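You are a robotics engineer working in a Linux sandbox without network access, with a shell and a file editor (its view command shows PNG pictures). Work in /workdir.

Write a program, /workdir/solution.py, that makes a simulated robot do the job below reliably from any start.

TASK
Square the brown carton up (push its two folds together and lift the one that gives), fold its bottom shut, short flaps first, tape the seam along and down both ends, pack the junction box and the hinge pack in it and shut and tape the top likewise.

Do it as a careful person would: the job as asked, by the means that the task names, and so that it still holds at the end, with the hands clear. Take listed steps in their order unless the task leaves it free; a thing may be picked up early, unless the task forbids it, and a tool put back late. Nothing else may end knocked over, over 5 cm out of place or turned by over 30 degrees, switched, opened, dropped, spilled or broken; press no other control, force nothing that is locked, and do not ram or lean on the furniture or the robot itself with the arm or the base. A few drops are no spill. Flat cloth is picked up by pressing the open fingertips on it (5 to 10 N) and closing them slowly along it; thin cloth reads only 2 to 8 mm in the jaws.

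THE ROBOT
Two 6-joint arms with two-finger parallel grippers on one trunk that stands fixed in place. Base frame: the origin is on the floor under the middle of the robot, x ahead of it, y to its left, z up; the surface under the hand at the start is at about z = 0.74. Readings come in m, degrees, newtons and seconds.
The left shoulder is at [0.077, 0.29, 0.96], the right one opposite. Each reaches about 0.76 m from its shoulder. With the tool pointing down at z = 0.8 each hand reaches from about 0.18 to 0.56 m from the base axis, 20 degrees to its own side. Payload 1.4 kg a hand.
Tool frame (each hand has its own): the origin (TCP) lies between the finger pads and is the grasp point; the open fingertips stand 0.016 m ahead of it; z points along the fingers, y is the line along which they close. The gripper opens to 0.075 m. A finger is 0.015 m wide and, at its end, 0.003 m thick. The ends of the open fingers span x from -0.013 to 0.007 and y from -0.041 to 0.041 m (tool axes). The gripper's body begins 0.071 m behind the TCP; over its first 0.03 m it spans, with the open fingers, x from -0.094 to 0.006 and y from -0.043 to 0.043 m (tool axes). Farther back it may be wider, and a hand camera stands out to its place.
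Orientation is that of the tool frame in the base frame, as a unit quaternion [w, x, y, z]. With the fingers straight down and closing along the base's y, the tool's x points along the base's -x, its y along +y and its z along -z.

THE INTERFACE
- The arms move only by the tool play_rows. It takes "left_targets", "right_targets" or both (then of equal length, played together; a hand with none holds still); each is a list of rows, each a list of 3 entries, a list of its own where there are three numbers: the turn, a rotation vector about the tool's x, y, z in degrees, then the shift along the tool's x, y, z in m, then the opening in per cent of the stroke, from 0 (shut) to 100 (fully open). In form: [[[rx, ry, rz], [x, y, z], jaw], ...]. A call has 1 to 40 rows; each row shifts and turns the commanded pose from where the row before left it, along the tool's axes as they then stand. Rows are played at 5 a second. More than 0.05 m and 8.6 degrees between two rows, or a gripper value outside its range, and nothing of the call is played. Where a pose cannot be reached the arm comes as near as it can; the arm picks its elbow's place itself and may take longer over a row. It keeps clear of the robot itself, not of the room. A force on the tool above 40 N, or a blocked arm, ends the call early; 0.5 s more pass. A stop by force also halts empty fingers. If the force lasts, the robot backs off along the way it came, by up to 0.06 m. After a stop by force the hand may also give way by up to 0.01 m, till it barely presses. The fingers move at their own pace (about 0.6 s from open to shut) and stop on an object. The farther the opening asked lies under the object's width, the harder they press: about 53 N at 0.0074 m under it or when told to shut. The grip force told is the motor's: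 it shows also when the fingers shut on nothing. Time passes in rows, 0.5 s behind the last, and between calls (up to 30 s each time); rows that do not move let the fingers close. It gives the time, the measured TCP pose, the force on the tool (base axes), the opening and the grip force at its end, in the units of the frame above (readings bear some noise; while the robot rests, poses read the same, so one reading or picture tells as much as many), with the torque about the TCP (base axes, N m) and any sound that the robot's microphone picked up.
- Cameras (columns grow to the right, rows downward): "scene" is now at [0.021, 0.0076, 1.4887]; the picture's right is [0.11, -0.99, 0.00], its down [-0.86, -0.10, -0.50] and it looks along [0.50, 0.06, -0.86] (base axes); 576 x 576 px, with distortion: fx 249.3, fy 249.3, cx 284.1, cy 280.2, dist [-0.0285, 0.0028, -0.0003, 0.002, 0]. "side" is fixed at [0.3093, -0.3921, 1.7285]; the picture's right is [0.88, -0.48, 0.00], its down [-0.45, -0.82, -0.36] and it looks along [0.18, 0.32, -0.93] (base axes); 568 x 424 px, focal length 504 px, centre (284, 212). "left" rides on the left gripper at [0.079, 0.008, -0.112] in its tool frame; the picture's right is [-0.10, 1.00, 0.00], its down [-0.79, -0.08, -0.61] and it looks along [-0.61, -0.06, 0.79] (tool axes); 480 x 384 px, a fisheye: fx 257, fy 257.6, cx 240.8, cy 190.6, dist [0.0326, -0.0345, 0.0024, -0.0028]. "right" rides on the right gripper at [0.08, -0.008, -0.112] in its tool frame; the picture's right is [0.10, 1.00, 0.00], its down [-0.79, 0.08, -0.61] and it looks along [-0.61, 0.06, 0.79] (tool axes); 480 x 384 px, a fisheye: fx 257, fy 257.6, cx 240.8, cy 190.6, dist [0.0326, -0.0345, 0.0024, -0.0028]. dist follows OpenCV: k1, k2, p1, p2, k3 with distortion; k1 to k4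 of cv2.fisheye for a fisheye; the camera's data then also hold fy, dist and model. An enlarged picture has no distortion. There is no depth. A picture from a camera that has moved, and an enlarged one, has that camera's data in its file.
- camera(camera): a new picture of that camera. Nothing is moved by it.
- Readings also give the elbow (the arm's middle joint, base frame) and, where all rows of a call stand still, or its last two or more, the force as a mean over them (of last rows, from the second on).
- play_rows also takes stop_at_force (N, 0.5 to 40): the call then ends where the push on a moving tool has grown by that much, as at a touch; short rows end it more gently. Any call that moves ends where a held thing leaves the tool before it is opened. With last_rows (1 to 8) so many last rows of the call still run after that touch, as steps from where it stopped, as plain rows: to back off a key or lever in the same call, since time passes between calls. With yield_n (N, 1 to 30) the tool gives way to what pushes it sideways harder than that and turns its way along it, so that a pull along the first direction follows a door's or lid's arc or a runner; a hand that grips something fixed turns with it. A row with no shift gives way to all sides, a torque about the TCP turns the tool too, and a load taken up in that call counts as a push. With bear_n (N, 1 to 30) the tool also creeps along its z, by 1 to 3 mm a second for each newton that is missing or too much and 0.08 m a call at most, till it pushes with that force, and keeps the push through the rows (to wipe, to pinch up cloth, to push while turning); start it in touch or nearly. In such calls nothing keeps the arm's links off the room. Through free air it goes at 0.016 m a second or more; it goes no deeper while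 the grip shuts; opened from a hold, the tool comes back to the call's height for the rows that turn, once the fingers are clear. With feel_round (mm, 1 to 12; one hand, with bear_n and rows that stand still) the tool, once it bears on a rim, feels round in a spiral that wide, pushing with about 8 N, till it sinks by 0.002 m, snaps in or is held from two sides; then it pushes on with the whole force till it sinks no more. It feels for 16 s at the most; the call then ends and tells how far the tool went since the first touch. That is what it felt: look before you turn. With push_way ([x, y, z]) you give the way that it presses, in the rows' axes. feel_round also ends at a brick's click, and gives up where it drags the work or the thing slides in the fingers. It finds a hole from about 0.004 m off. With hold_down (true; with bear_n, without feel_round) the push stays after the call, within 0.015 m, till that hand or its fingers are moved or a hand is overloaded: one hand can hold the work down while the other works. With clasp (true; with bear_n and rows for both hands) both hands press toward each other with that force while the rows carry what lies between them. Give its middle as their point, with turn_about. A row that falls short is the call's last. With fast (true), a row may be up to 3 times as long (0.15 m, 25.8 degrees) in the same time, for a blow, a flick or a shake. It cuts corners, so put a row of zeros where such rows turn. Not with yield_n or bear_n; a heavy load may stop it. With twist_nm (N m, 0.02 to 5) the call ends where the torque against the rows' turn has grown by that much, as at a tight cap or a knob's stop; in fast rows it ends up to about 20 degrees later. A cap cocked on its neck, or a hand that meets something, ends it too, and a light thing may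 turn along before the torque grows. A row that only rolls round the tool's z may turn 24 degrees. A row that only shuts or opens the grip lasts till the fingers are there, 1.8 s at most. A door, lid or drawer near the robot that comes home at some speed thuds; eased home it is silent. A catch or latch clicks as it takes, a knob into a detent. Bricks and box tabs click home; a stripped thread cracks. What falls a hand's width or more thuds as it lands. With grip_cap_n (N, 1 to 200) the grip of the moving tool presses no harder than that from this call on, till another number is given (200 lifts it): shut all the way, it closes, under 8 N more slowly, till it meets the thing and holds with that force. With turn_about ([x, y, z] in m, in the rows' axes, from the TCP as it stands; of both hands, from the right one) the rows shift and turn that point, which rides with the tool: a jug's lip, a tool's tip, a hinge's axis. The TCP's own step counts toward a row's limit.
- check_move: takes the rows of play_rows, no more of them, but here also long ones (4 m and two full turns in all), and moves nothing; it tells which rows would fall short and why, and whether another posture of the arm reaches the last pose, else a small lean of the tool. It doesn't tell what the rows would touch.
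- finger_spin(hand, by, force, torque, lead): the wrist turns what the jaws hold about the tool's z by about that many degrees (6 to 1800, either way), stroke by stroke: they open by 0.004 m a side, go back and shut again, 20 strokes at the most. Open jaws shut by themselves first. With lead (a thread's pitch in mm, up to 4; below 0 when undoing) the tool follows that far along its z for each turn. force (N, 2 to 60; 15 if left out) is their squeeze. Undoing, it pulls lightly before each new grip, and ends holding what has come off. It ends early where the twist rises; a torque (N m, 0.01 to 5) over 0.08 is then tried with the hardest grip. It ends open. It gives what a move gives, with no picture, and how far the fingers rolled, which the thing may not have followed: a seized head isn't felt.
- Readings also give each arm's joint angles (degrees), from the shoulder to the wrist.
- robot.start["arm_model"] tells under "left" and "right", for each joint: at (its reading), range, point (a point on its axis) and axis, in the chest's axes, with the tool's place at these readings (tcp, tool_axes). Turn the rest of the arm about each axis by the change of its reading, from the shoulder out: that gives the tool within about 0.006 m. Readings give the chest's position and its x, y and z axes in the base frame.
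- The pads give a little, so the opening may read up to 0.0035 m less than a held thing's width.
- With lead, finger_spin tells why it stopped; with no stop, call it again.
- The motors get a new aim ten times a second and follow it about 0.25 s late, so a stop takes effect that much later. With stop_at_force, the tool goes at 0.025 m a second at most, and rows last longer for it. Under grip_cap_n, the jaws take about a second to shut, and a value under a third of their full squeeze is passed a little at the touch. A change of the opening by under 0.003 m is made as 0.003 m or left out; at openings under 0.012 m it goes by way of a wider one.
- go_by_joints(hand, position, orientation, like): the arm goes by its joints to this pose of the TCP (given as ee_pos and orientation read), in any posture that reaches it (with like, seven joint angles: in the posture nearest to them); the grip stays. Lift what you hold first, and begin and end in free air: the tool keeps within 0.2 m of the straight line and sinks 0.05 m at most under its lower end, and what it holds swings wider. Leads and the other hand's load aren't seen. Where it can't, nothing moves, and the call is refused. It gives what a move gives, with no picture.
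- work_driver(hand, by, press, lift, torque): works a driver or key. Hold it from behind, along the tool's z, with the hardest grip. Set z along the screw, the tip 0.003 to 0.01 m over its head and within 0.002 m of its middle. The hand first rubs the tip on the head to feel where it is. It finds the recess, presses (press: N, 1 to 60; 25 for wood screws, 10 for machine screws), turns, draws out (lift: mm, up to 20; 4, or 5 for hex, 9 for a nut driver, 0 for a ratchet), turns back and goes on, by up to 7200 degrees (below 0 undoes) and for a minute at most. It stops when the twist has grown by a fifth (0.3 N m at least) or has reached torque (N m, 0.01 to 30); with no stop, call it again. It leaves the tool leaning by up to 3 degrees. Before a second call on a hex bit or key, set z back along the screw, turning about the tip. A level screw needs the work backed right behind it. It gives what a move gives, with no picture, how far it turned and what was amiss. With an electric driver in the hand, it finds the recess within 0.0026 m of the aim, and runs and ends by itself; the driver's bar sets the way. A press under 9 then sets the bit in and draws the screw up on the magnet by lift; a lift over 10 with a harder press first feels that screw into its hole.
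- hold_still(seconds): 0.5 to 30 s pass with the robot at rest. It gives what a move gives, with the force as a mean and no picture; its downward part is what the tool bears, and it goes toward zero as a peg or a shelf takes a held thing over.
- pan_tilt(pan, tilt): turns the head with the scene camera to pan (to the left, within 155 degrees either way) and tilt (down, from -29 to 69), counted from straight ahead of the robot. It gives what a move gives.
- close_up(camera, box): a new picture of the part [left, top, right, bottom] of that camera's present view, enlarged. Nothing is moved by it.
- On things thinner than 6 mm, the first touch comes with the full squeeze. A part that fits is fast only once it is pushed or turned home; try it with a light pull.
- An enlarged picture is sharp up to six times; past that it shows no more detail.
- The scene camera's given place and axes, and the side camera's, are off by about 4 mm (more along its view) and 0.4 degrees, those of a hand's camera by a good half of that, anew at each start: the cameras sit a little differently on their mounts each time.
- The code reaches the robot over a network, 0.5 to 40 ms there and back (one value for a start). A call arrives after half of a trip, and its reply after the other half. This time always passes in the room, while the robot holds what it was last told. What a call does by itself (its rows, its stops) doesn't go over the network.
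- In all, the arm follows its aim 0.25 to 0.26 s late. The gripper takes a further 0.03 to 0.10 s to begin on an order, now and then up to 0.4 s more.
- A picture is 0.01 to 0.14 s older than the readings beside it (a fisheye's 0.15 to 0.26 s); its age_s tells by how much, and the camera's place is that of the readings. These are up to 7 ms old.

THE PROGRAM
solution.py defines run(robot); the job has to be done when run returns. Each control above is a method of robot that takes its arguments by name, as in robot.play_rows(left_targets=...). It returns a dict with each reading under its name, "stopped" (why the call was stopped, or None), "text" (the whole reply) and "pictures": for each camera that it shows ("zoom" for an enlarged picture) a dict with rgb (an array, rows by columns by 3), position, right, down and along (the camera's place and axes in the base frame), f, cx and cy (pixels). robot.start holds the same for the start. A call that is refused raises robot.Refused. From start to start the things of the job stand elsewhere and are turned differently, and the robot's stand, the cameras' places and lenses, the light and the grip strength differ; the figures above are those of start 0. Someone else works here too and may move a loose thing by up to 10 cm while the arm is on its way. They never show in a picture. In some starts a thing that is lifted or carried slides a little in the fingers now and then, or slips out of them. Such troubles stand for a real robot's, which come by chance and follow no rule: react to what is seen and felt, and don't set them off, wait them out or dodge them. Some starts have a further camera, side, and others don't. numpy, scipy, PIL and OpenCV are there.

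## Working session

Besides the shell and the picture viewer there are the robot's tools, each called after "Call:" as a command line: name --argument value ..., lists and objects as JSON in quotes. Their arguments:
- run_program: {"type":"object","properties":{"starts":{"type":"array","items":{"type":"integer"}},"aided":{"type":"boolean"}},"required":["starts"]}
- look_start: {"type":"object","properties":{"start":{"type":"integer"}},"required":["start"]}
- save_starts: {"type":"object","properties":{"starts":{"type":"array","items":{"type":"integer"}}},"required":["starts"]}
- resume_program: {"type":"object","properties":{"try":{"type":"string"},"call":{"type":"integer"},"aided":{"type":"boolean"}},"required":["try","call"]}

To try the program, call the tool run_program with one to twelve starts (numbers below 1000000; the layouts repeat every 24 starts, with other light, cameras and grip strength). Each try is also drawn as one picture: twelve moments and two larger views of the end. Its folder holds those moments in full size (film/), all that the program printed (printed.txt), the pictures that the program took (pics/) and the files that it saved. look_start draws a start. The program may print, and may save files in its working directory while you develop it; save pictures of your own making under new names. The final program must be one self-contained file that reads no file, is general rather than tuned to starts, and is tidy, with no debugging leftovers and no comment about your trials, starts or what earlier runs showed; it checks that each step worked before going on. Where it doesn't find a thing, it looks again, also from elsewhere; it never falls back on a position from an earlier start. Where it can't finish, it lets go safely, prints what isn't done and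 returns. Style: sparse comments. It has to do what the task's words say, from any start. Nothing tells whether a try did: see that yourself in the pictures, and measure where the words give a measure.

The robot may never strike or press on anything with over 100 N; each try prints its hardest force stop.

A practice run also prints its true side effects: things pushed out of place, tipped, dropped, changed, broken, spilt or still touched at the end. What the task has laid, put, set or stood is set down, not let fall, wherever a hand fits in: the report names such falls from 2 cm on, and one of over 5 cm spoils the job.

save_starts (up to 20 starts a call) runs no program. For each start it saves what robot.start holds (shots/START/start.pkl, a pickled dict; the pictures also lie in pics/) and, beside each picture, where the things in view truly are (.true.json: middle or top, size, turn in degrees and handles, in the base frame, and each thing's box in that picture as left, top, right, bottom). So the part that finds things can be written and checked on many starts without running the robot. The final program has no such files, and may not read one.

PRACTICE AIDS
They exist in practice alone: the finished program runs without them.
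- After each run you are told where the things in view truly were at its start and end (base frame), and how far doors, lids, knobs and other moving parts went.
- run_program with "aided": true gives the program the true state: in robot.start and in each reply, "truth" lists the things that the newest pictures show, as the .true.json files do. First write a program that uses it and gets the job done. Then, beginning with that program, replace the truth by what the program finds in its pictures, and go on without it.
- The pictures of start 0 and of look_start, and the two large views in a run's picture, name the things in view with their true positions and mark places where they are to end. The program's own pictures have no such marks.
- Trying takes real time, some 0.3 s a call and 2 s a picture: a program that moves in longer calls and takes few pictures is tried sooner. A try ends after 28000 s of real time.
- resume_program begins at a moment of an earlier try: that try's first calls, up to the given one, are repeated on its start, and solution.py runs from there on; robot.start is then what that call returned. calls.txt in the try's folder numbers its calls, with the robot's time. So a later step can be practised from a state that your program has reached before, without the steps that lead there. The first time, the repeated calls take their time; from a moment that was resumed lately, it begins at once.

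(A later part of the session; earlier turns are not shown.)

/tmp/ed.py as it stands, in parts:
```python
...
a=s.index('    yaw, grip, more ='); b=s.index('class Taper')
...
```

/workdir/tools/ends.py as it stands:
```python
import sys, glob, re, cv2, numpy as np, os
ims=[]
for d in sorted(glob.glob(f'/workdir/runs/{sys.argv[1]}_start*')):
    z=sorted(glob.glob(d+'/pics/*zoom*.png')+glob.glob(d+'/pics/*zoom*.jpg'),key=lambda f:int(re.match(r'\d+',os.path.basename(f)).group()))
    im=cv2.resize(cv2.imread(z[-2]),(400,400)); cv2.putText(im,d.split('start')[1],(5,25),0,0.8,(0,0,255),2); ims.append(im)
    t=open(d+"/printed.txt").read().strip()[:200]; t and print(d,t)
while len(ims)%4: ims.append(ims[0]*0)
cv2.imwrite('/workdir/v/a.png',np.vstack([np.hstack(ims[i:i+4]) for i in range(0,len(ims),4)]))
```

View /workdir/v/a.png

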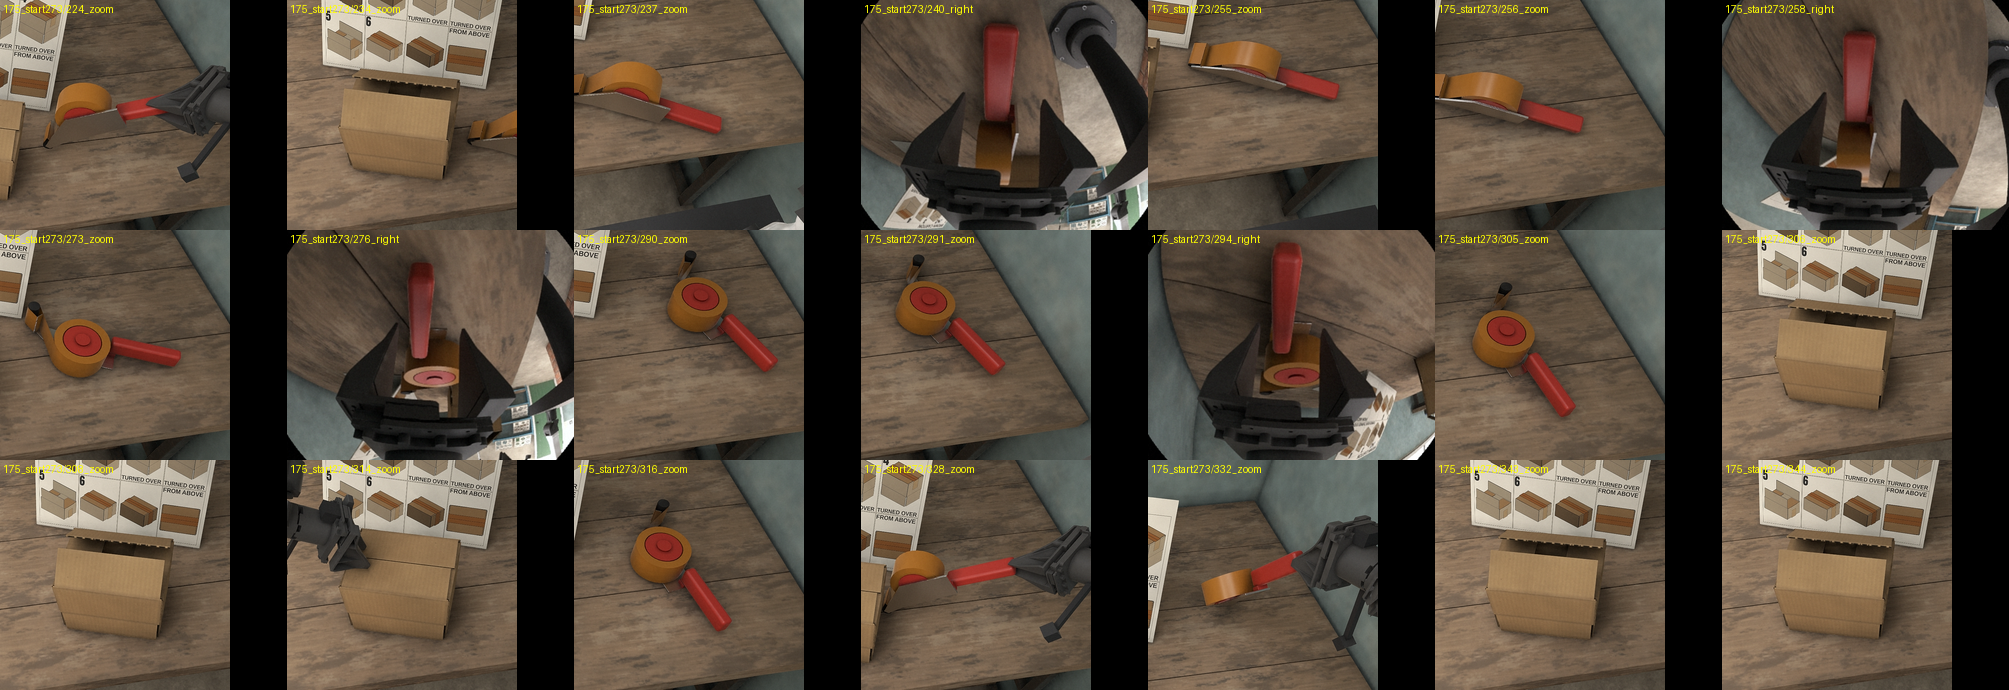

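Call:
run_program --starts '[276,277,278,279,280,281,282,283,284,285,286,287]'

```text
start 276: the program ran to its end; ended at 1061 s after 618 calls; force stops 0; side effects: none; picture: runs/176_start276/film.png
truly, at the start (base frame, m): brown carton middle [0.54, -0.177, 0.741], turned -120.0 degrees; junction box middle [0.508, 0.024, 0.761], turned -85.0 degrees; brown carton inside top [0.506, -0.158, 0.813], turned -120.0 degrees; hinge pack middle [0.652, 0.101, 0.757], turned 86.0 degrees; brown carton back bottom flap middle [0.4, -0.259, 0.75], turned to 0.0 degrees (shut 90.0, open 0.0); brown carton back wall middle [0.471, -0.299, 0.75], turned to 178.0 degrees (shut 90.0, open 0.0); brown carton front bottom flap middle [0.47, -0.137, 0.741], turned to 0.0 degrees (shut 90.0, open 0.0); brown carton left bottom flap middle [0.488, -0.113, 0.748], turned to 0.0 degrees (shut 90.0, open 0.0); brown carton back top flap middle [0.542, -0.339, 0.75], turned to 0.0 degrees (shut 90.0, open 0.0); brown carton left wall middle [0.555, -0.151, 0.748], turned to 2.0 degrees (shut 90.0, open 0.0); brown carton front top flap middle [0.611, -0.218, 0.741], turned to 0.0 degrees (shut 90.0, open 0.0); brown carton left top flap middle [0.623, -0.189, 0.748], turned to 0.0 degrees (shut 90.0, open 0.0); red tape gun middle [0.511, -0.5, 0.769], turned 1.0 degrees
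truly, at the end (base frame, m): brown carton middle [0.432, -0.013, 0.787], turned 67.0 degrees; junction box middle [0.451, -0.06, 0.768], turned 65.0 degrees; brown carton inside top [0.499, -0.041, 0.747], turned 67.0 degrees; hinge pack middle [0.525, -0.081, 0.763], turned -111.0 degrees
truly, parts that move: brown carton back bottom flap turns from 90 (shut) to 0 (open) degrees: 0 at the start, -34.9 to 90.4 on the way, 90 at the end; brown carton back wall turns from 90 (shut) to 0 (open) degrees: 178 at the start, 45 to 178 on the way, 90.8 at the end; brown carton front bottom flap turns from 90 (shut) to 0 (open) degrees: 0 at the start, -0.7 to 90.3 on the way, 90 at the end; brown carton left bottom flap turns from 90 (shut) to 0 (open) degrees: 0 at the start, 0 to 105.1 on the way, 89.7 at the end; brown carton back top flap turns from 90 (shut) to 0 (open) degrees: 0 at the start, -4 to 90.4 on the way, 90.3 at the end; brown carton left wall turns from 90 (shut) to 0 (open) degrees: 2 at the start, 2 to 135 on the way, 89.2 at the end; brown carton front top flap turns from 90 (shut) to 0 (open) degrees: 0 at the start, -0.7 to 90.4 on the way, 90.3 at the end; brown carton left top flap turns from 90 (shut) to 0 (open) degrees: 0 at the start, -2.7 to 103.1 on the way, 90 at the end

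start 277: the program ran to its end; ended at 1082 s after 636 calls; force stops 0; side effects: none; picture: runs/176_start277/film.png
truly, at the start (base frame, m): brown carton middle [0.513, -0.072, 0.744], turned -68.0 degrees; junction box middle [0.408, 0.182, 0.764], turned -131.0 degrees; brown carton inside top [0.476, -0.087, 0.816], turned -68.0 degrees; hinge pack middle [0.588, 0.184, 0.76], turned -113.0 degrees; brown carton front bottom flap middle [0.437, -0.102, 0.744], turned to 0.0 degrees (shut 90.0, open 0.0); brown carton left bottom flap middle [0.43, -0.073, 0.751], turned to 0.0 degrees (shut 90.0, open 0.0); brown carton back bottom flap middle [0.489, -0.232, 0.753], turned to 0.0 degrees (shut 90.0, open 0.0); brown carton left wall middle [0.502, -0.044, 0.751], turned to 2.0 degrees (shut 90.0, open 0.0); brown carton back wall middle [0.565, -0.202, 0.753], turned to 178.0 degrees (shut 90.0, open 0.0); brown carton left top flap middle [0.573, -0.015, 0.751], turned to 0.0 degrees (shut 90.0, open 0.0); brown carton front top flap middle [0.588, -0.041, 0.744], turned to 0.0 degrees (shut 90.0, open 0.0); brown carton back top flap middle [0.64, -0.171, 0.753], turned to 0.0 degrees (shut 90.0, open 0.0); red tape gun middle [0.524, -0.426, 0.772], turned -8.0 degrees
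truly, at the end (base frame, m): brown carton middle [0.394, 0.039, 0.79], turned 73.0 degrees; junction box middle [0.418, -0.005, 0.771], turned -105.0 degrees; brown carton inside top [0.463, 0.018, 0.75], turned 73.0 degrees; hinge pack middle [0.492, -0.017, 0.766], turned -106.0 degrees
truly, parts that move: brown carton front bottom flap turns from 90 (shut) to 0 (open) degrees: 0 at the start, 0 to 90.3 on the way, 90 at the end; brown carton left bottom flap turns from 90 (shut) to 0 (open) degrees: 0 at the start, 0 to 105.9 on the way, 89.7 at the end; brown carton back bottom flap turns from 90 (shut) to 0 (open) degrees: 0 at the start, -37.9 to 90.3 on the way, 90 at the end; brown carton left wall turns from 90 (shut) to 0 (open) degrees: 2 at the start, 2 to 135 on the way, 89.9 at the end; brown carton back wall turns from 90 (shut) to 0 (open) degrees: 178 at the start, 45 to 178 on the way, 90.1 at the end; brown carton left top flap turns from 90 (shut) to 0 (open) degrees: 0 at the start, -1.9 to 105.5 on the way, 90 at the end; brown carton front top flap turns from 90 (shut) to 0 (open) degrees: 0 at the start, -6 to 90.4 on the way, 90.3 at the end; brown carton back top flap turns from 90 (shut) to 0 (open) degrees: 0 at the start, -1.4 to 90.4 on the way, 90.3 at the end

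start 278: the program ran to its end; ended at 1050 s after 626 calls; force stops 0; side effects: none; picture: runs/176_start278/film.png
truly, at the start (base frame, m): brown carton middle [0.487, -0.181, 0.739], turned -112.0 degrees; junction box middle [0.371, 0.148, 0.758], turned -108.0 degrees; brown carton inside top [0.45, -0.166, 0.811], turned -112.0 degrees; hinge pack middle [0.494, 0.15, 0.754], turned 26.0 degrees; brown carton back bottom flap middle [0.358, -0.279, 0.748], turned to 0.0 degrees (shut 90.0, open 0.0); brown carton front bottom flap middle [0.411, -0.15, 0.739], turned to 0.0 degrees (shut 90.0, open 0.0); brown carton left bottom flap middle [0.427, -0.124, 0.746], turned to 0.0 degrees (shut 90.0, open 0.0); brown carton back wall middle [0.433, -0.311, 0.748], turned to 178.0 degrees (shut 90.0, open 0.0); brown carton left wall middle [0.498, -0.154, 0.746], turned to 2.0 degrees (shut 90.0, open 0.0); brown carton back top flap middle [0.508, -0.342, 0.748], turned to 0.0 degrees (shut 90.0, open 0.0); brown carton front top flap middle [0.562, -0.212, 0.739], turned to 0.0 degrees (shut 90.0, open 0.0); brown carton left top flap middle [0.57, -0.183, 0.746], turned to 0.0 degrees (shut 90.0, open 0.0); red tape gun middle [0.529, -0.509, 0.766], turned 20.0 degrees; leaflet middle [0.724, -0.052, 0.87], turned -80.0 degrees
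truly, at the end (base frame, m): brown carton middle [0.396, -0.022, 0.785], turned 70.0 degrees; junction box middle [0.416, -0.068, 0.765], turned 69.0 degrees; brown carton inside top [0.464, -0.047, 0.745], turned 70.0 degrees; hinge pack middle [0.488, -0.096, 0.762], turned 71.0 degrees
truly, parts that move: brown carton back bottom flap turns from 90 (shut) to 0 (open) degrees: 0 at the start, -33.5 to 90.4 on the way, 90 at the end; brown carton front bottom flap turns from 90 (shut) to 0 (open) degrees: 0 at the start, -0.4 to 90.4 on the way, 90 at the end; brown carton left bottom flap turns from 90 (shut) to 0 (open) degrees: 0 at the start, 0 to 97.1 on the way, 89.7 at the end; brown carton back wall turns from 90 (shut) to 0 (open) degrees: 178 at the start, 45 to 178 on the way, 90.5 at the end; brown carton left wall turns from 90 (shut) to 0 (open) degrees: 2 at the start, 2 to 135 on the way, 89.5 at the end; brown carton back top flap turns from 90 (shut) to 0 (open) degrees: 0 at the start, -2.8 to 90.4 on the way, 90.3 at the end; brown carton front top flap turns from 90 (shut) to 0 (open) degrees: 0 at the start, -4.2 to 90.4 on the way, 90.3 at the end; brown carton left top flap turns from 90 (shut) to 0 (open) degrees: 0 at the start, -3 to 90.1 on the way, 90 at the end

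start 279: the program ran to its end; ended at 1024 s after 607 calls; force stops 0; side effects: none; picture: runs/176_start279/film.png
truly, at the start (base frame, m): brown carton middle [0.47, -0.144, 0.747], turned -87.0 degrees; junction box middle [0.493, 0.123, 0.766], turned 64.0 degrees; brown carton inside top [0.43, -0.146, 0.819], turned -87.0 degrees; hinge pack middle [0.606, 0.137, 0.762], turned 145.0 degrees; brown carton front bottom flap middle [0.388, -0.148, 0.747], turned to 0.0 degrees (shut 90.0, open 0.0); brown carton left bottom flap middle [0.39, -0.118, 0.753], turned to 0.0 degrees (shut 90.0, open 0.0); brown carton back bottom flap middle [0.397, -0.288, 0.756], turned to 0.0 degrees (shut 90.0, open 0.0); brown carton left wall middle [0.468, -0.114, 0.753], turned to 2.0 degrees (shut 90.0, open 0.0); brown carton back wall middle [0.478, -0.283, 0.756], turned to 178.0 degrees (shut 90.0, open 0.0); brown carton left top flap middle [0.545, -0.109, 0.753], turned to 0.0 degrees (shut 90.0, open 0.0); brown carton front top flap middle [0.551, -0.139, 0.747], turned to 0.0 degrees (shut 90.0, open 0.0); brown carton back top flap middle [0.559, -0.278, 0.756], turned to 0.0 degrees (shut 90.0, open 0.0); red tape gun middle [0.449, -0.501, 0.774], turned -13.0 degrees
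truly, at the end (base frame, m): brown carton middle [0.414, -0.008, 0.792], turned 67.0 degrees; junction box middle [0.434, -0.052, 0.773], turned -114.0 degrees; brown carton inside top [0.48, -0.037, 0.753], turned 67.0 degrees; hinge pack middle [0.503, -0.08, 0.769], turned -111.0 degrees; red tape gun middle [0.457, -0.513, 0.774], turned -13.0 degrees
truly, parts that move: brown carton front bottom flap turns from 90 (shut) to 0 (open) degrees: 0 at the start, -0.2 to 90.3 on the way, 90 at the end; brown carton left bottom flap turns from 90 (shut) to 0 (open) degrees: 0 at the start, 0 to 100.6 on the way, 89.7 at the end; brown carton back bottom flap turns from 90 (shut) to 0 (open) degrees: 0 at the start, -37 to 90.4 on the way, 90 at the end; brown carton left wall turns from 90 (shut) to 0 (open) degrees: 2 at the start, 2 to 135 on the way, 88.1 at the end; brown carton back wall turns from 90 (shut) to 0 (open) degrees: 178 at the start, 45 to 178 on the way, 91.9 at the end; brown carton left top flap turns from 90 (shut) to 0 (open) degrees: 0 at the start, -2.2 to 107.9 on the way, 90 at the end; brown carton front top flap turns from 90 (shut) to 0 (open) degrees: 0 at the start, -0.8 to 90.4 on the way, 90.3 at the end; brown carton back top flap turns from 90 (shut) to 0 (open) degrees: 0 at the start, -2 to 90.4 on the way, 90.3 at the end

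start 280: the program ran to its end; ended at 1142 s after 666 calls; force stops 0; side effects: none; picture: runs/176_start280/film.png
truly, at the start (base frame, m): brown carton middle [0.519, -0.291, 0.749], turned -68.0 degrees; junction box middle [0.544, -0.055, 0.769], turned 119.0 degrees; brown carton inside top [0.482, -0.306, 0.821], turned -68.0 degrees; hinge pack middle [0.698, -0.039, 0.765], turned 114.0 degrees; brown carton left bottom flap middle [0.436, -0.292, 0.756], turned to 0.0 degrees (shut 90.0, open 0.0); brown carton front bottom flap middle [0.444, -0.322, 0.749], turned to 0.0 degrees (shut 90.0, open 0.0); brown carton left wall middle [0.508, -0.263, 0.756], turned to 2.0 degrees (shut 90.0, open 0.0); brown carton back bottom flap middle [0.496, -0.451, 0.758], turned to 0.0 degrees (shut 90.0, open 0.0); brown carton left top flap middle [0.58, -0.234, 0.756], turned to 0.0 degrees (shut 90.0, open 0.0); brown carton front top flap middle [0.595, -0.261, 0.749], turned to 0.0 degrees (shut 90.0, open 0.0); brown carton back wall middle [0.571, -0.421, 0.758], turned to 178.0 degrees (shut 90.0, open 0.0); brown carton back top flap middle [0.647, -0.391, 0.758], turned to 0.0 degrees (shut 90.0, open 0.0)
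truly, at the end (base frame, m): brown carton middle [0.419, 0.004, 0.795], turned 71.0 degrees; junction box middle [0.446, -0.025, 0.775], turned -112.0 degrees; brown carton inside top [0.487, -0.019, 0.755], turned 71.0 degrees; hinge pack middle [0.513, -0.04, 0.771], turned -108.0 degrees
truly, parts that move: brown carton left bottom flap turns from 90 (shut) to 0 (open) degrees: 0 at the start, 0 to 95.4 on the way, 89.7 at the end; brown carton front bottom flap turns from 90 (shut) to 0 (open) degrees: 0 at the start, -0.3 to 90.4 on the way, 90 at the end; brown carton left wall turns from 90 (shut) to 0 (open) degrees: 2 at the start, 2 to 135 on the way, 87.3 at the end; brown carton back bottom flap turns from 90 (shut) to 0 (open) degrees: 0 at the start, -40.9 to 90.4 on the way, 90 at the end; brown carton left top flap turns from 90 (shut) to 0 (open) degrees: 0 at the start, -1.5 to 99.1 on the way, 90 at the end; brown carton front top flap turns from 90 (shut) to 0 (open) degrees: 0 at the start, -4.7 to 90.3 on the way, 90.3 at the end; brown carton back wall turns from 90 (shut) to 0 (open) degrees: 178 at the start, 45 to 178 on the way, 92.7 at the end; brown carton back top flap turns from 90 (shut) to 0 (open) degrees: 0 at the start, -1.5 to 90.3 on the way, 90.3 at the end

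start 281: the program ran to its end; ended at 1083 s after 648 calls; force stops 0; side effects: none; picture: runs/176_start281/film.png
truly, at the start (base frame, m): brown carton middle [0.496, -0.148, 0.74], turned -88.0 degrees; junction box middle [0.432, 0.146, 0.759], turned 65.0 degrees; brown carton inside top [0.456, -0.15, 0.812], turned -88.0 degrees; hinge pack middle [0.571, 0.169, 0.755], turned 31.0 degrees; brown carton back bottom flap middle [0.419, -0.291, 0.749], turned to 0.0 degrees (shut 90.0, open 0.0); red tape gun middle [0.497, -0.504, 0.767], turned 24.0 degrees; brown carton back wall middle [0.5, -0.288, 0.749], turned to 178.0 degrees (shut 90.0, open 0.0); brown carton front bottom flap middle [0.414, -0.151, 0.74], turned to 0.0 degrees (shut 90.0, open 0.0)
truly, at the end (base frame, m): brown carton middle [0.36, -0.04, 0.786], turned 66.0 degrees; junction box middle [0.382, -0.077, 0.766], turned -115.0 degrees; brown carton inside top [0.426, -0.069, 0.746], turned 66.0 degrees; hinge pack middle [0.446, -0.111, 0.762], turned 63.0 degrees
truly, parts that move: brown carton back bottom flap turns from 90 (shut) to 0 (open) degrees: 0 at the start, -44 to 90.3 on the way, 90 at the end; brown carton back wall turns from 90 (shut) to 0 (open) degrees: 178 at the start, 45 to 178 on the way, 92.2 at the end; brown carton front bottom flap turns from 90 (shut) to 0 (open) degrees: 0 at the start, 0 to 90.4 on the way, 90 at the end; brown carton back top flap turns from 90 (shut) to 0 (open) degrees: 0 at the start, -1.4 to 90.4 on the way, 90.3 at the end; brown carton left bottom flap turns from 90 (shut) to 0 (open) degrees: 0 at the start, 0 to 100.4 on the way, 89.7 at the end; brown carton left wall turns from 90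 (shut) to 0 (open) degrees: 2 at the start, 2 to 135 on the way, 87.8 at the end; brown carton front top flap turns from 90 (shut) to 0 (open) degrees: 0 at the start, -4.3 to 90.4 on the way, 90.3 at the end; brown carton left top flap turns from 90 (shut) to 0 (open) degrees: 0 at the start, -1.5 to 106.1 on the way, 90 at the end

start 282: the program ran to its end; ended at 1122 s after 684 calls; force stops 1, the hardest at 40 N; side effects: none; picture: runs/176_start282/film.png
truly, at the start (base frame, m): brown carton middle [0.348, -0.097, 0.746], turned -71.0 degrees; junction box middle [0.33, 0.09, 0.765], turned 3.0 degrees; brown carton inside top [0.311, -0.11, 0.818], turned -71.0 degrees; hinge pack middle [0.479, 0.093, 0.761], turned 113.0 degrees; brown carton back wall middle [0.393, -0.23, 0.755], turned to 178.0 degrees (shut 90.0, open 0.0); brown carton back bottom flap middle [0.316, -0.256, 0.755], turned to 0.0 degrees (shut 90.0, open 0.0); brown carton left wall middle [0.338, -0.069, 0.752], turned to 2.0 degrees (shut 90.0, open 0.0); brown carton front bottom flap middle [0.271, -0.124, 0.746], turned to 0.0 degrees (shut 90.0, open 0.0); brown carton left bottom flap middle [0.265, -0.094, 0.752], turned to 0.0 degrees (shut 90.0, open 0.0); brown carton back top flap middle [0.47, -0.203, 0.755], turned to 0.0 degrees (shut 90.0, open 0.0); brown carton front top flap middle [0.425, -0.071, 0.746], turned to 0.0 degrees (shut 90.0, open 0.0); brown carton left top flap middle [0.412, -0.044, 0.752], turned to 0.0 degrees (shut 90.0, open 0.0); leaflet middle [0.656, -0.202, 0.877], turned -95.0 degrees; red tape gun middle [0.315, -0.486, 0.773], turned 1.0 degrees
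truly, at the end (base frame, m): brown carton middle [0.351, 0.007, 0.792], turned 64.0 degrees; junction box middle [0.373, -0.025, 0.772], turned 62.0 degrees; brown carton inside top [0.416, -0.024, 0.752], turned 64.0 degrees; hinge pack middle [0.437, -0.074, 0.768], turned -116.0 degrees; red tape gun middle [0.322, -0.494, 0.773], turned 1.0 degrees
truly, parts that move: brown carton back wall turns from 90 (shut) to 0 (open) degrees: 178 at the start, 45 to 178 on the way, 92.1 at the end; brown carton back bottom flap turns from 90 (shut) to 0 (open) degrees: 0 at the start, -49.5 to 90.4 on the way, 90 at the end; brown carton left wall turns from 90 (shut) to 0 (open) degrees: 2 at the start, 2 to 135 on the way, 87.9 at the end; brown carton front bottom flap turns from 90 (shut) to 0 (open) degrees: 0 at the start, 0 to 90.4 on the way, 90 at the end; brown carton left bottom flap turns from 90 (shut) to 0 (open) degrees: 0 at the start, 0 to 98.6 on the way, 89.7 at the end; brown carton back top flap turns from 90 (shut) to 0 (open) degrees: 0 at the start, -2.9 to 90.4 on the way, 90.3 at the end; brown carton front top flap turns from 90 (shut) to 0 (open) degrees: 0 at the start, -0.7 to 90.4 on the way, 90.3 at the end; brown carton left top flap turns from 90 (shut) to 0 (open) degrees: 0 at the start, -2.9 to 107.3 on the way, 90 at the end

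start 283: the program ran to its end; ended at 1074 s after 651 calls; force stops 0; side effects: none; picture: runs/176_start283/film.png
truly, at the start (base frame, m): brown carton middle [0.398, -0.022, 0.734], turned -95.0 degrees; junction box middle [0.356, 0.209, 0.754], turned -91.0 degrees; brown carton inside top [0.359, -0.019, 0.806], turned -95.0 degrees; hinge pack middle [0.478, 0.175, 0.75], turned 53.0 degrees; brown carton back bottom flap middle [0.306, -0.155, 0.743], turned to 0.0 degrees (shut 90.0, open 0.0); brown carton back wall middle [0.387, -0.162, 0.743], turned to 178.0 degrees (shut 90.0, open 0.0); brown carton front bottom flap middle [0.317, -0.016, 0.734], turned to 0.0 degrees (shut 90.0, open 0.0); brown carton left bottom flap middle [0.323, 0.014, 0.741], turned to 0.0 degrees (shut 90.0, open 0.0); brown carton back top flap middle [0.468, -0.168, 0.743], turned to 0.0 degrees (shut 90.0, open 0.0); brown carton left wall middle [0.401, 0.008, 0.741], turned to 2.0 degrees (shut 90.0, open 0.0); brown carton front top flap middle [0.479, -0.029, 0.734], turned to 0.0 degrees (shut 90.0, open 0.0); brown carton left top flap middle [0.478, 0.002, 0.741], turned to 0.0 degrees (shut 90.0, open 0.0); red tape gun middle [0.489, -0.459, 0.762], turned 30.0 degrees
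truly, at the end (base frame, m): brown carton middle [0.421, -0.014, 0.78], turned 66.0 degrees; junction box middle [0.438, -0.062, 0.761], turned 63.0 degrees; brown carton inside top [0.486, -0.043, 0.74], turned 66.0 degrees; hinge pack middle [0.504, -0.097, 0.757], turned 68.0 degrees
truly, parts that move: brown carton back bottom flap turns from 90 (shut) to 0 (open) degrees: 0 at the start, -36.4 to 90.4 on the way, 90 at the end; brown carton back wall turns from 90 (shut) to 0 (open) degrees: 178 at the start, 45 to 178 on the way, 91.8 at the end; brown carton front bottom flap turns from 90 (shut) to 0 (open) degrees: 0 at the start, -2.8 to 90.3 on the way, 90 at the end; brown carton left bottom flap turns from 90 (shut) to 0 (open) degrees: 0 at the start, 0 to 96.7 on the way, 89.7 at the end; brown carton back top flap turns from 90 (shut) to 0 (open) degrees: 0 at the start, -2.7 to 90.4 on the way, 90.3 at the end; brown carton left wall turns from 90 (shut) to 0 (open) degrees: 2 at the start, 2 to 135 on the way, 88.2 at the end; brown carton front top flap turns from 90 (shut) to 0 (open) degrees: 0 at the start, -5.1 to 90.4 on the way, 90.3 at the end; brown carton left top flap turns from 90 (shut) to 0 (open) degrees: 0 at the start, -4.4 to 101.8 on the way, 90 at the end

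start 284: the program ran to its end; ended at 1048 s after 622 calls; force stops 0; side effects: none; picture: runs/176_start284/film.png
truly, at the start (base frame, m): junction box middle [0.504, 0.087, 0.768], turned 63.0 degrees; brown carton inside top [0.514, -0.112, 0.82], turned -121.0 degrees; hinge pack middle [0.679, 0.094, 0.764], turned -127.0 degrees; red tape gun middle [0.451, -0.544, 0.776], turned -14.0 degrees; brown carton right bottom flap middle [0.395, -0.239, 0.751], turned to -0.0 degrees (shut 90.0, open 0.0); brown carton back bottom flap middle [0.407, -0.211, 0.757], turned to 0.0 degrees (shut 90.0, open 0.0); brown carton back wall middle [0.477, -0.252, 0.757], turned to 178.0 degrees (shut 90.0, open 0.0); brown carton back top flap middle [0.547, -0.293, 0.757], turned to 0.0 degrees (shut 90.0, open 0.0)
truly, at the end (base frame, m): brown carton middle [0.412, 0.017, 0.794], turned 68.0 degrees; junction box middle [0.43, -0.03, 0.775], turned -112.0 degrees; brown carton inside top [0.478, -0.011, 0.754], turned 68.0 degrees; hinge pack middle [0.499, -0.055, 0.771], turned -109.0 degrees; red tape gun middle [0.456, -0.563, 0.776], turned -14.0 degrees
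truly, parts that move: brown carton right bottom flap turns from 90 (shut) to 0 (open) degrees: -0 at the start, -0.1 to 152.2 on the way, 89.7 at the end; brown carton back bottom flap turns from 90 (shut) to 0 (open) degrees: 0 at the start, -38.7 to 90.4 on the way, 90 at the end; brown carton back wall turns from 90 (shut) to 0 (open) degrees: 178 at the start, 45 to 178 on the way, 90.3 at the end; brown carton back top flap turns from 90 (shut) to 0 (open) degrees: 0 at the start, -1.5 to 90.4 on the way, 90.3 at the end; brown carton left bottom flap turns from 90 (shut) to 0 (open) degrees: 0 at the start, 0 to 100.1 on the way, 89.7 at the end; brown carton front bottom flap turns from 90 (shut) to 0 (open) degrees: 0 at the start, -0.1 to 90.3 on the way, 90 at the end; brown carton front top flap turns from 90 (shut) to 0 (open) degrees: 0 at the start, -5.4 to 90.4 on the way, 90.3 at the end; brown carton left wall turns from 90 (shut) to 0 (open) degrees: 2 at the start, 2 to 135 on the way, 89.7 at the end

start 285: the program ran to its end; ended at 1043 s after 636 calls; force stops 0; side effects: none; picture: runs/176_start285/film.png
truly, at the start (base frame, m): junction box middle [0.389, 0.088, 0.756], turned 1.0 degrees; brown carton inside top [0.434, -0.105, 0.809], turned -122.0 degrees; hinge pack middle [0.529, 0.103, 0.752], turned 95.0 degrees; brown carton back bottom flap middle [0.324, -0.201, 0.746], turned to 0.0 degrees (shut 90.0, open 0.0); brown carton right bottom flap middle [0.312, -0.229, 0.739], turned to -0.0 degrees (shut 90.0, open 0.0); brown carton back wall middle [0.393, -0.244, 0.746], turned to 178.0 degrees (shut 90.0, open 0.0); brown carton back top flap middle [0.462, -0.287, 0.746], turned to 0.0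 degrees (shut 90.0, open 0.0); brown carton front bottom flap middle [0.399, -0.082, 0.737], turned to 0.0 degrees (shut 90.0, open 0.0); brown carton left bottom flap middle [0.418, -0.059, 0.743], turned to 0.0 degrees (shut 90.0, open 0.0); brown carton left wall middle [0.484, -0.1, 0.743], turned to 2.0 degrees (shut 90.0, open 0.0); brown carton front top flap middle [0.537, -0.169, 0.737], turned to 0.0 degrees (shut 90.0, open 0.0); brown carton left top flap middle [0.549, -0.141, 0.743], turned to 0.0 degrees (shut 90.0, open 0.0); leaflet middle [0.721, -0.146, 0.868], turned -93.0 degrees
truly, at the end (base frame, m): brown carton middle [0.382, 0.0, 0.782], turned 63.0 degrees; junction box middle [0.4, -0.044, 0.763], turned 64.0 degrees; brown carton inside top [0.446, -0.033, 0.743], turned 63.0 degrees; hinge pack middle [0.474, -0.068, 0.759], turned -113.0 degrees
truly, parts that move: brown carton back bottom flap turns from 90 (shut) to 0 (open) degrees: 0 at the start, -35.7 to 90.3 on the way, 90 at the end; brown carton right bottom flap turns from 90 (shut) to 0 (open) degrees: -0 at the start, -0 to 152.6 on the way, 89.7 at the end; brown carton back wall turns from 90 (shut) to 0 (open) degrees: 178 at the start, 45 to 178 on the way, 92.7 at the end; brown carton back top flap turns from 90 (shut) to 0 (open) degrees: 0 at the start, -14.6 to 90.4 on the way, 90.3 at the end; brown carton front bottom flap turns from 90 (shut) to 0 (open) degrees: 0 at the start, -0.6 to 90.4 on the way, 90 at the end; brown carton left bottom flap turns from 90 (shut) to 0 (open) degrees: 0 at the start, 0 to 103.3 on the way, 89.7 at the end; brown carton left wall turns from 90 (shut) to 0 (open) degrees: 2 at the start, 2 to 135 on the way, 87.3 at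 the end; brown carton front top flap turns from 90 (shut) to 0 (open) degrees: 0 at the start, -0.8 to 90.4 on the way, 90.4 at the end

start 286: the program ran to its end; ended at 1184 s after 681 calls; force stops 0; side effects: none; picture: runs/176_start286/film.png
truly, at the start (base frame, m): brown carton middle [0.41, -0.393, 0.737], turned -38.0 degrees; junction box middle [0.461, -0.071, 0.756], turned 28.0 degrees; brown carton inside top [0.386, -0.424, 0.809], turned -38.0 degrees; hinge pack middle [0.595, -0.082, 0.752], turned -123.0 degrees; brown carton left bottom flap middle [0.339, -0.435, 0.743], turned to 0.0 degrees (shut 90.0, open 0.0); brown carton front bottom flap middle [0.361, -0.457, 0.737], turned to 0.0 degrees (shut 90.0, open 0.0); brown carton left wall middle [0.387, -0.374, 0.743], turned to 2.0 degrees (shut 90.0, open 0.0); brown carton left top flap middle [0.434, -0.313, 0.743], turned to 0.0 degrees (shut 90.0, open 0.0); brown carton back bottom flap middle [0.471, -0.543, 0.746], turned to 0.0 degrees (shut 90.0, open 0.0); brown carton front top flap middle [0.46, -0.328, 0.737], turned to 0.0 degrees (shut 90.0, open 0.0); brown carton back wall middle [0.521, -0.478, 0.746], turned to 178.0 degrees (shut 90.0, open 0.0); brown carton back top flap middle [0.571, -0.414, 0.746], turned to 0.0 degrees (shut 90.0, open 0.0); brown carton right top flap middle [0.592, -0.436, 0.739], turned to -0.0 degrees (shut 90.0, open 0.0); red tape gun middle [0.4, -0.721, 0.764], turned 1.0 degrees
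truly, at the end (base frame, m): brown carton middle [0.409, -0.012, 0.782], turned 65.0 degrees; junction box middle [0.426, -0.057, 0.763], turned 62.0 degrees; brown carton inside top [0.473, -0.043, 0.743], turned 65.0 degrees; hinge pack middle [0.497, -0.079, 0.759], turned 66.0 degrees
truly, parts that move: brown carton left bottom flap turns from 90 (shut) to 0 (open) degrees: 0 at the start, 0 to 106.5 on the way, 89.7 at the end; brown carton front bottom flap turns from 90 (shut) to 0 (open) degrees: 0 at the start, -0.2 to 90.4 on the way, 90 at the end; brown carton left wall turns from 90 (shut) to 0 (open) degrees: 2 at the start, 2 to 135 on the way, 89.1 at the end; brown carton left top flap turns from 90 (shut) to 0 (open) degrees: 0 at the start, -4.4 to 106.2 on the way, 90 at the end; brown carton back bottom flap turns from 90 (shut) to 0 (open) degrees: 0 at the start, -41.8 to 90.4 on the way, 90 at the end; brown carton front top flap turns from 90 (shut) to 0 (open) degrees: 0 at the start, -2.3 to 90.4 on the way, 90.3 at the end; brown carton back wall turns from 90 (shut) to 0 (open) degrees: 178 at the start, 45 to 178 on the way, 90.9 at the end; brown carton back top flap turns from 90 (shut) to 0 (open) degrees: 0 at the start, -5 to 90.4 on the way, 90.3 at the end

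start 287: the program ran to its end; ended at 1173 s after 681 calls; force stops 0; side effects: none; picture: runs/176_start287/film.png
truly, at the start (base frame, m): brown carton middle [0.444, -0.166, 0.745], turned -75.0 degrees; junction box middle [0.509, 0.003, 0.764], turned -160.0 degrees; brown carton inside top [0.405, -0.176, 0.816], turned -75.0 degrees; hinge pack middle [0.618, -0.035, 0.76], turned -118.0 degrees; brown carton front bottom flap middle [0.365, -0.187, 0.745], turned to 0.0 degrees (shut 90.0, open 0.0); brown carton left bottom flap middle [0.361, -0.157, 0.751], turned to 0.0 degrees (shut 90.0, open 0.0); brown carton back bottom flap middle [0.401, -0.322, 0.754], turned to 0.0 degrees (shut 90.0, open 0.0); brown carton left wall middle [0.436, -0.137, 0.751], turned to 2.0 degrees (shut 90.0, open 0.0); brown carton back wall middle [0.479, -0.301, 0.754], turned to 178.0 degrees (shut 90.0, open 0.0); brown carton left top flap middle [0.511, -0.117, 0.751], turned to 0.0 degrees (shut 90.0, open 0.0); brown carton front top flap middle [0.522, -0.145, 0.745], turned to 0.0 degrees (shut 90.0, open 0.0); brown carton back top flap middle [0.558, -0.281, 0.754], turned to 0.0 degrees (shut 90.0, open 0.0)
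truly, at the end (base frame, m): brown carton middle [0.406, -0.017, 0.79], turned 69.0 degrees; junction box middle [0.428, -0.055, 0.771], turned -113.0 degrees; brown carton inside top [0.473, -0.043, 0.751], turned 69.0 degrees; hinge pack middle [0.502, -0.074, 0.766], turned -107.0 degrees; red tape gun middle [0.371, -0.667, 0.772], turned 8.0 degrees
truly, parts that move: brown carton front bottom flap turns from 90 (shut) to 0 (open) degrees: 0 at the start, -0.1 to 90.3 on the way, 90 at the end; brown carton left bottom flap turns from 90 (shut) to 0 (open) degrees: 0 at the start, 0 to 98.9 on the way, 89.7 at the end; brown carton back bottom flap turns from 90 (shut) to 0 (open) degrees: 0 at the start, -40.9 to 90.4 on the way, 90 at the end; brown carton left wall turns from 90 (shut) to 0 (open) degrees: 2 at the start, 2 to 135 on the way, 87.4 at the end; brown carton back wall turns from 90 (shut) to 0 (open) degrees: 178 at the start, 45 to 178 on the way, 92.6 at the end; brown carton left top flap turns from 90 (shut) to 0 (open) degrees: 0 at the start, -3.3 to 105.4 on the way, 90 at the end; brown carton front top flap turns from 90 (shut) to 0 (open) degrees: 0 at the start, -3.7 to 90.4 on the way, 90.3 at the end; brown carton back top flap turns from 90 (shut) to 0 (open) degrees: 0 at the start, -3.4 to 90.4 on the way, 90.3 at the end
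```

```bash
cd /workdir && cp solution.py final_176.py && cp -r src src_bak_176 && python3 tools/ends.py 176; for d in runs/176_*; do echo $d $(grep go_by_joints $d/calls.txt | cut -d' ' -f1,2 | tr '\n' ';'); done; cmp solution.py runs/176_start287/solution.py; grep -n "print(\|open(\|imwrite\|pickle\|truth\|#" solution.py; head -20 solution.py
```

```text
runs/176_start276
runs/176_start277 551 976.1;552 976.8;
runs/176_start278
runs/176_start279
runs/176_start280 486 890.2;487 890.9;
runs/176_start281 219 363.4;220 364.1;604 1008.6;605 1009.3;622 1040.3;623 1041.0;
runs/176_start282 99 155.6;100 156.3;110 172.2;111 173.0;
runs/176_start283
runs/176_start284
runs/176_start285 317 506.0;318 506.7;
runs/176_start286 284 519.9;285 520.6;
runs/176_start287 331 565.8;332 566.6;573 1018.6;574 1019.4;
1324:    def crack_open(self):
1386:                self.crack_open()
1591:        options = np.arange(0, 29, 4)  # tilted farther, the finger rides on the near flap
2007:        inward = np.clip(0.12 - at(inv(self.bench), (0.42, -0.27, 0))[0], 0, 0.025)  # keeps the gun over the bench, too
2041:        print(f"Stopped because {why}. Not done: {', '.join(name for name, _ in steps)}.")
import re
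from contextlib import contextmanager, suppress
from itertools import product

import numpy as np
import cv2
from scipy.spatial.transform import Rotation
from scipy.optimize import least_squares, minimize

X, Y, Z = np.eye(3)
BASE = {"left": np.array([0.06, 0.3, 0.96]), "right": np.array([0.06, -0.3, 0.96])}
UPPER, FORE, FORE_BEND, WRIST = 0.264, np.hypot(0.245, 0.06), np.arctan2(0.06, 0.245), 0.074
REACH = UPPER + FORE - 0.006
TCP = np.array([0.044, 0.0, 0.1663])
LOW = np.radians([-148, -88, -64, -88, -88, -118])
HIGH = np.radians([148, 118, 85, 88, 88, 118])
SLIP = {side: np.zeros(6) for side in BASE}
AMID = np.array([0.4, 0, 0.1])
FLANGE = np.array([[0.0, 0, 1], [0, 1, 0], [-1, 0, 0]])
```

View /workdir/v/a.png

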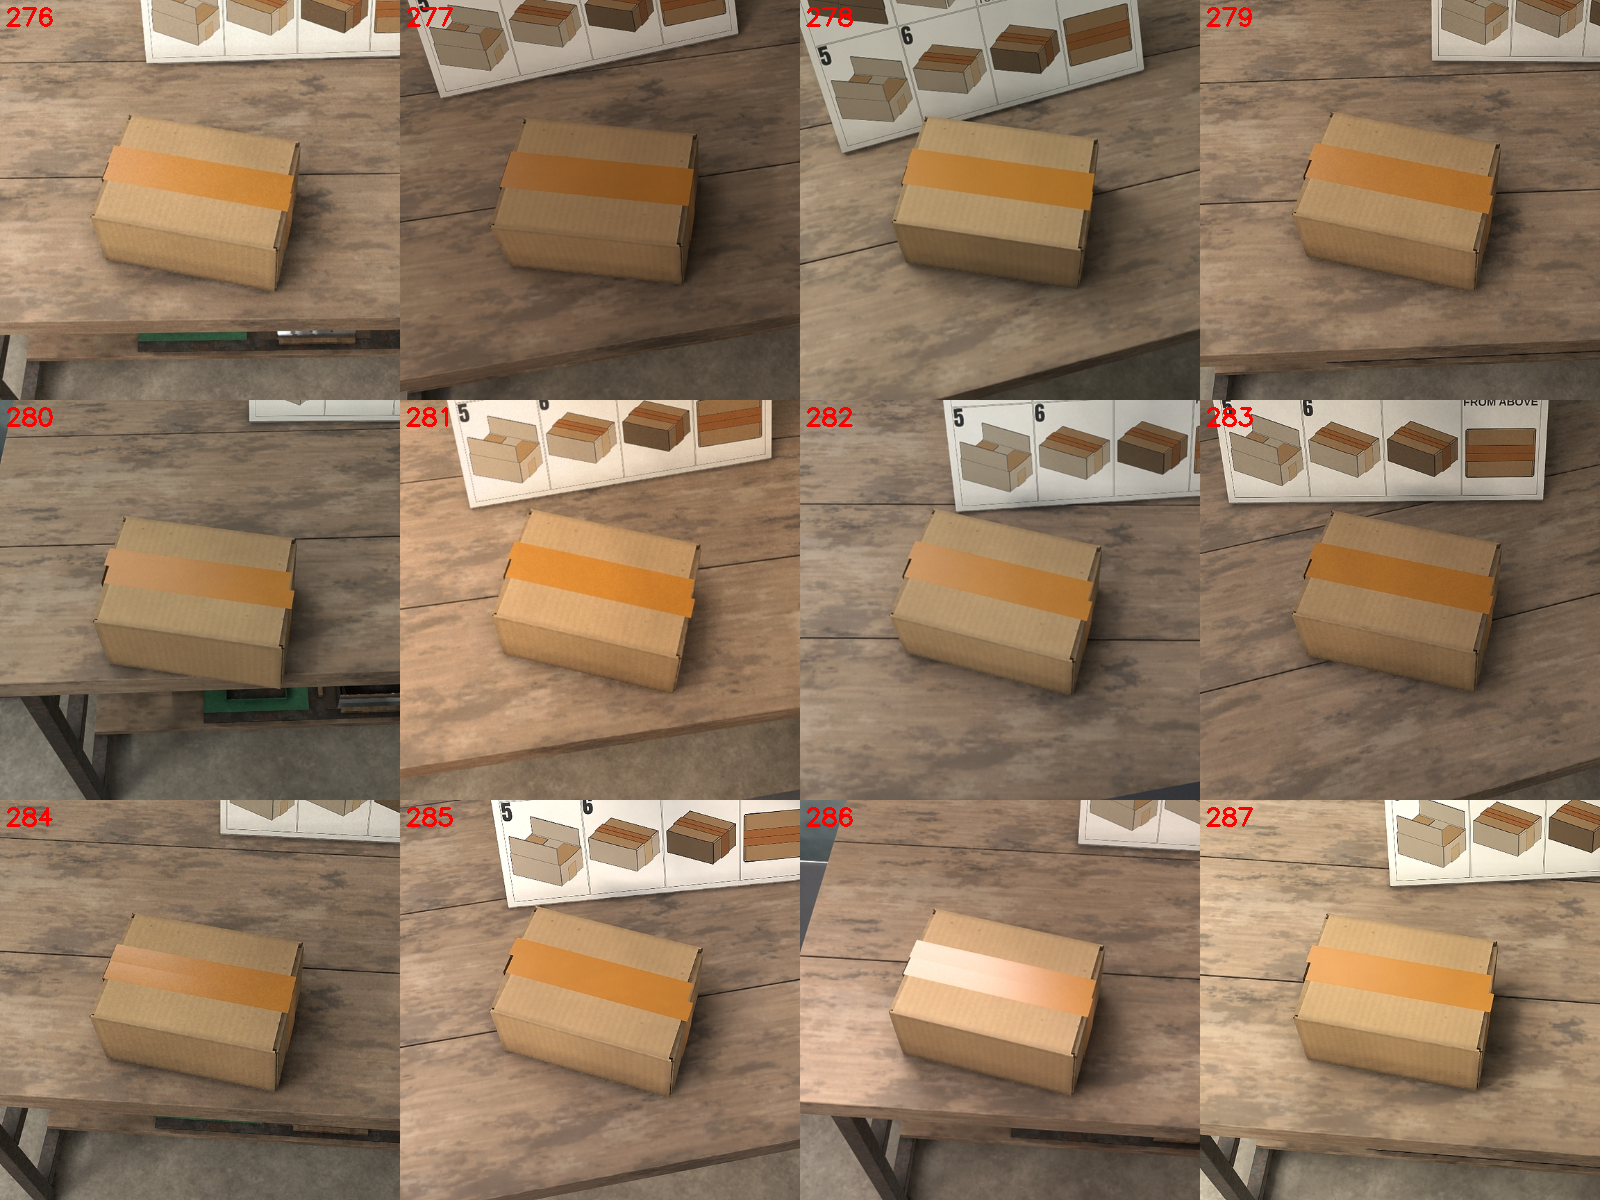

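```bash
cd /workdir && cat > /tmp/t6.py <<'EOF'
import glob,sys,cv2,numpy as np
rows=[]
for d in sorted(glob.glob('runs/176_*')):
    calls=[l.split() for l in open(d+'/calls.txt')]
    shots=[int(c[0]) for c in calls if c[-1] in('camera','close_up')]
    pics=[p for p in sorted(glob.glob(d+'/pics/*.png')) if '/000_' not in p]
    assert len(pics)==len(shots),(d,len(pics),len(shots))
    for n in [int(c[0]) for c in calls if c[-1]=='go_by_joints'][::2]:
        k=np.searchsorted(shots,n); ims=[]
        for i in (k-1,k,k+1):
            i=min(i,len(pics)-1); im=cv2.resize(cv2.imread(pics[i]),(200,200),interpolation=cv2.INTER_AREA); cv2.putText(im,f'{d[-3:]}@{n-1}: {shots[i]}',(2,14),0,0.5,(0,255,255),1); ims.append(im)
        rows.append(np.hstack(ims))
while len(rows)%3: rows.append(rows[0]*0)
cv2.imwrite('v/a.png',np.vstack([np.hstack(rows[i:i+3]) for i in range(0,len(rows),3)]))
EOF
python3 /tmp/t6.py
```

```text
(no output)
```

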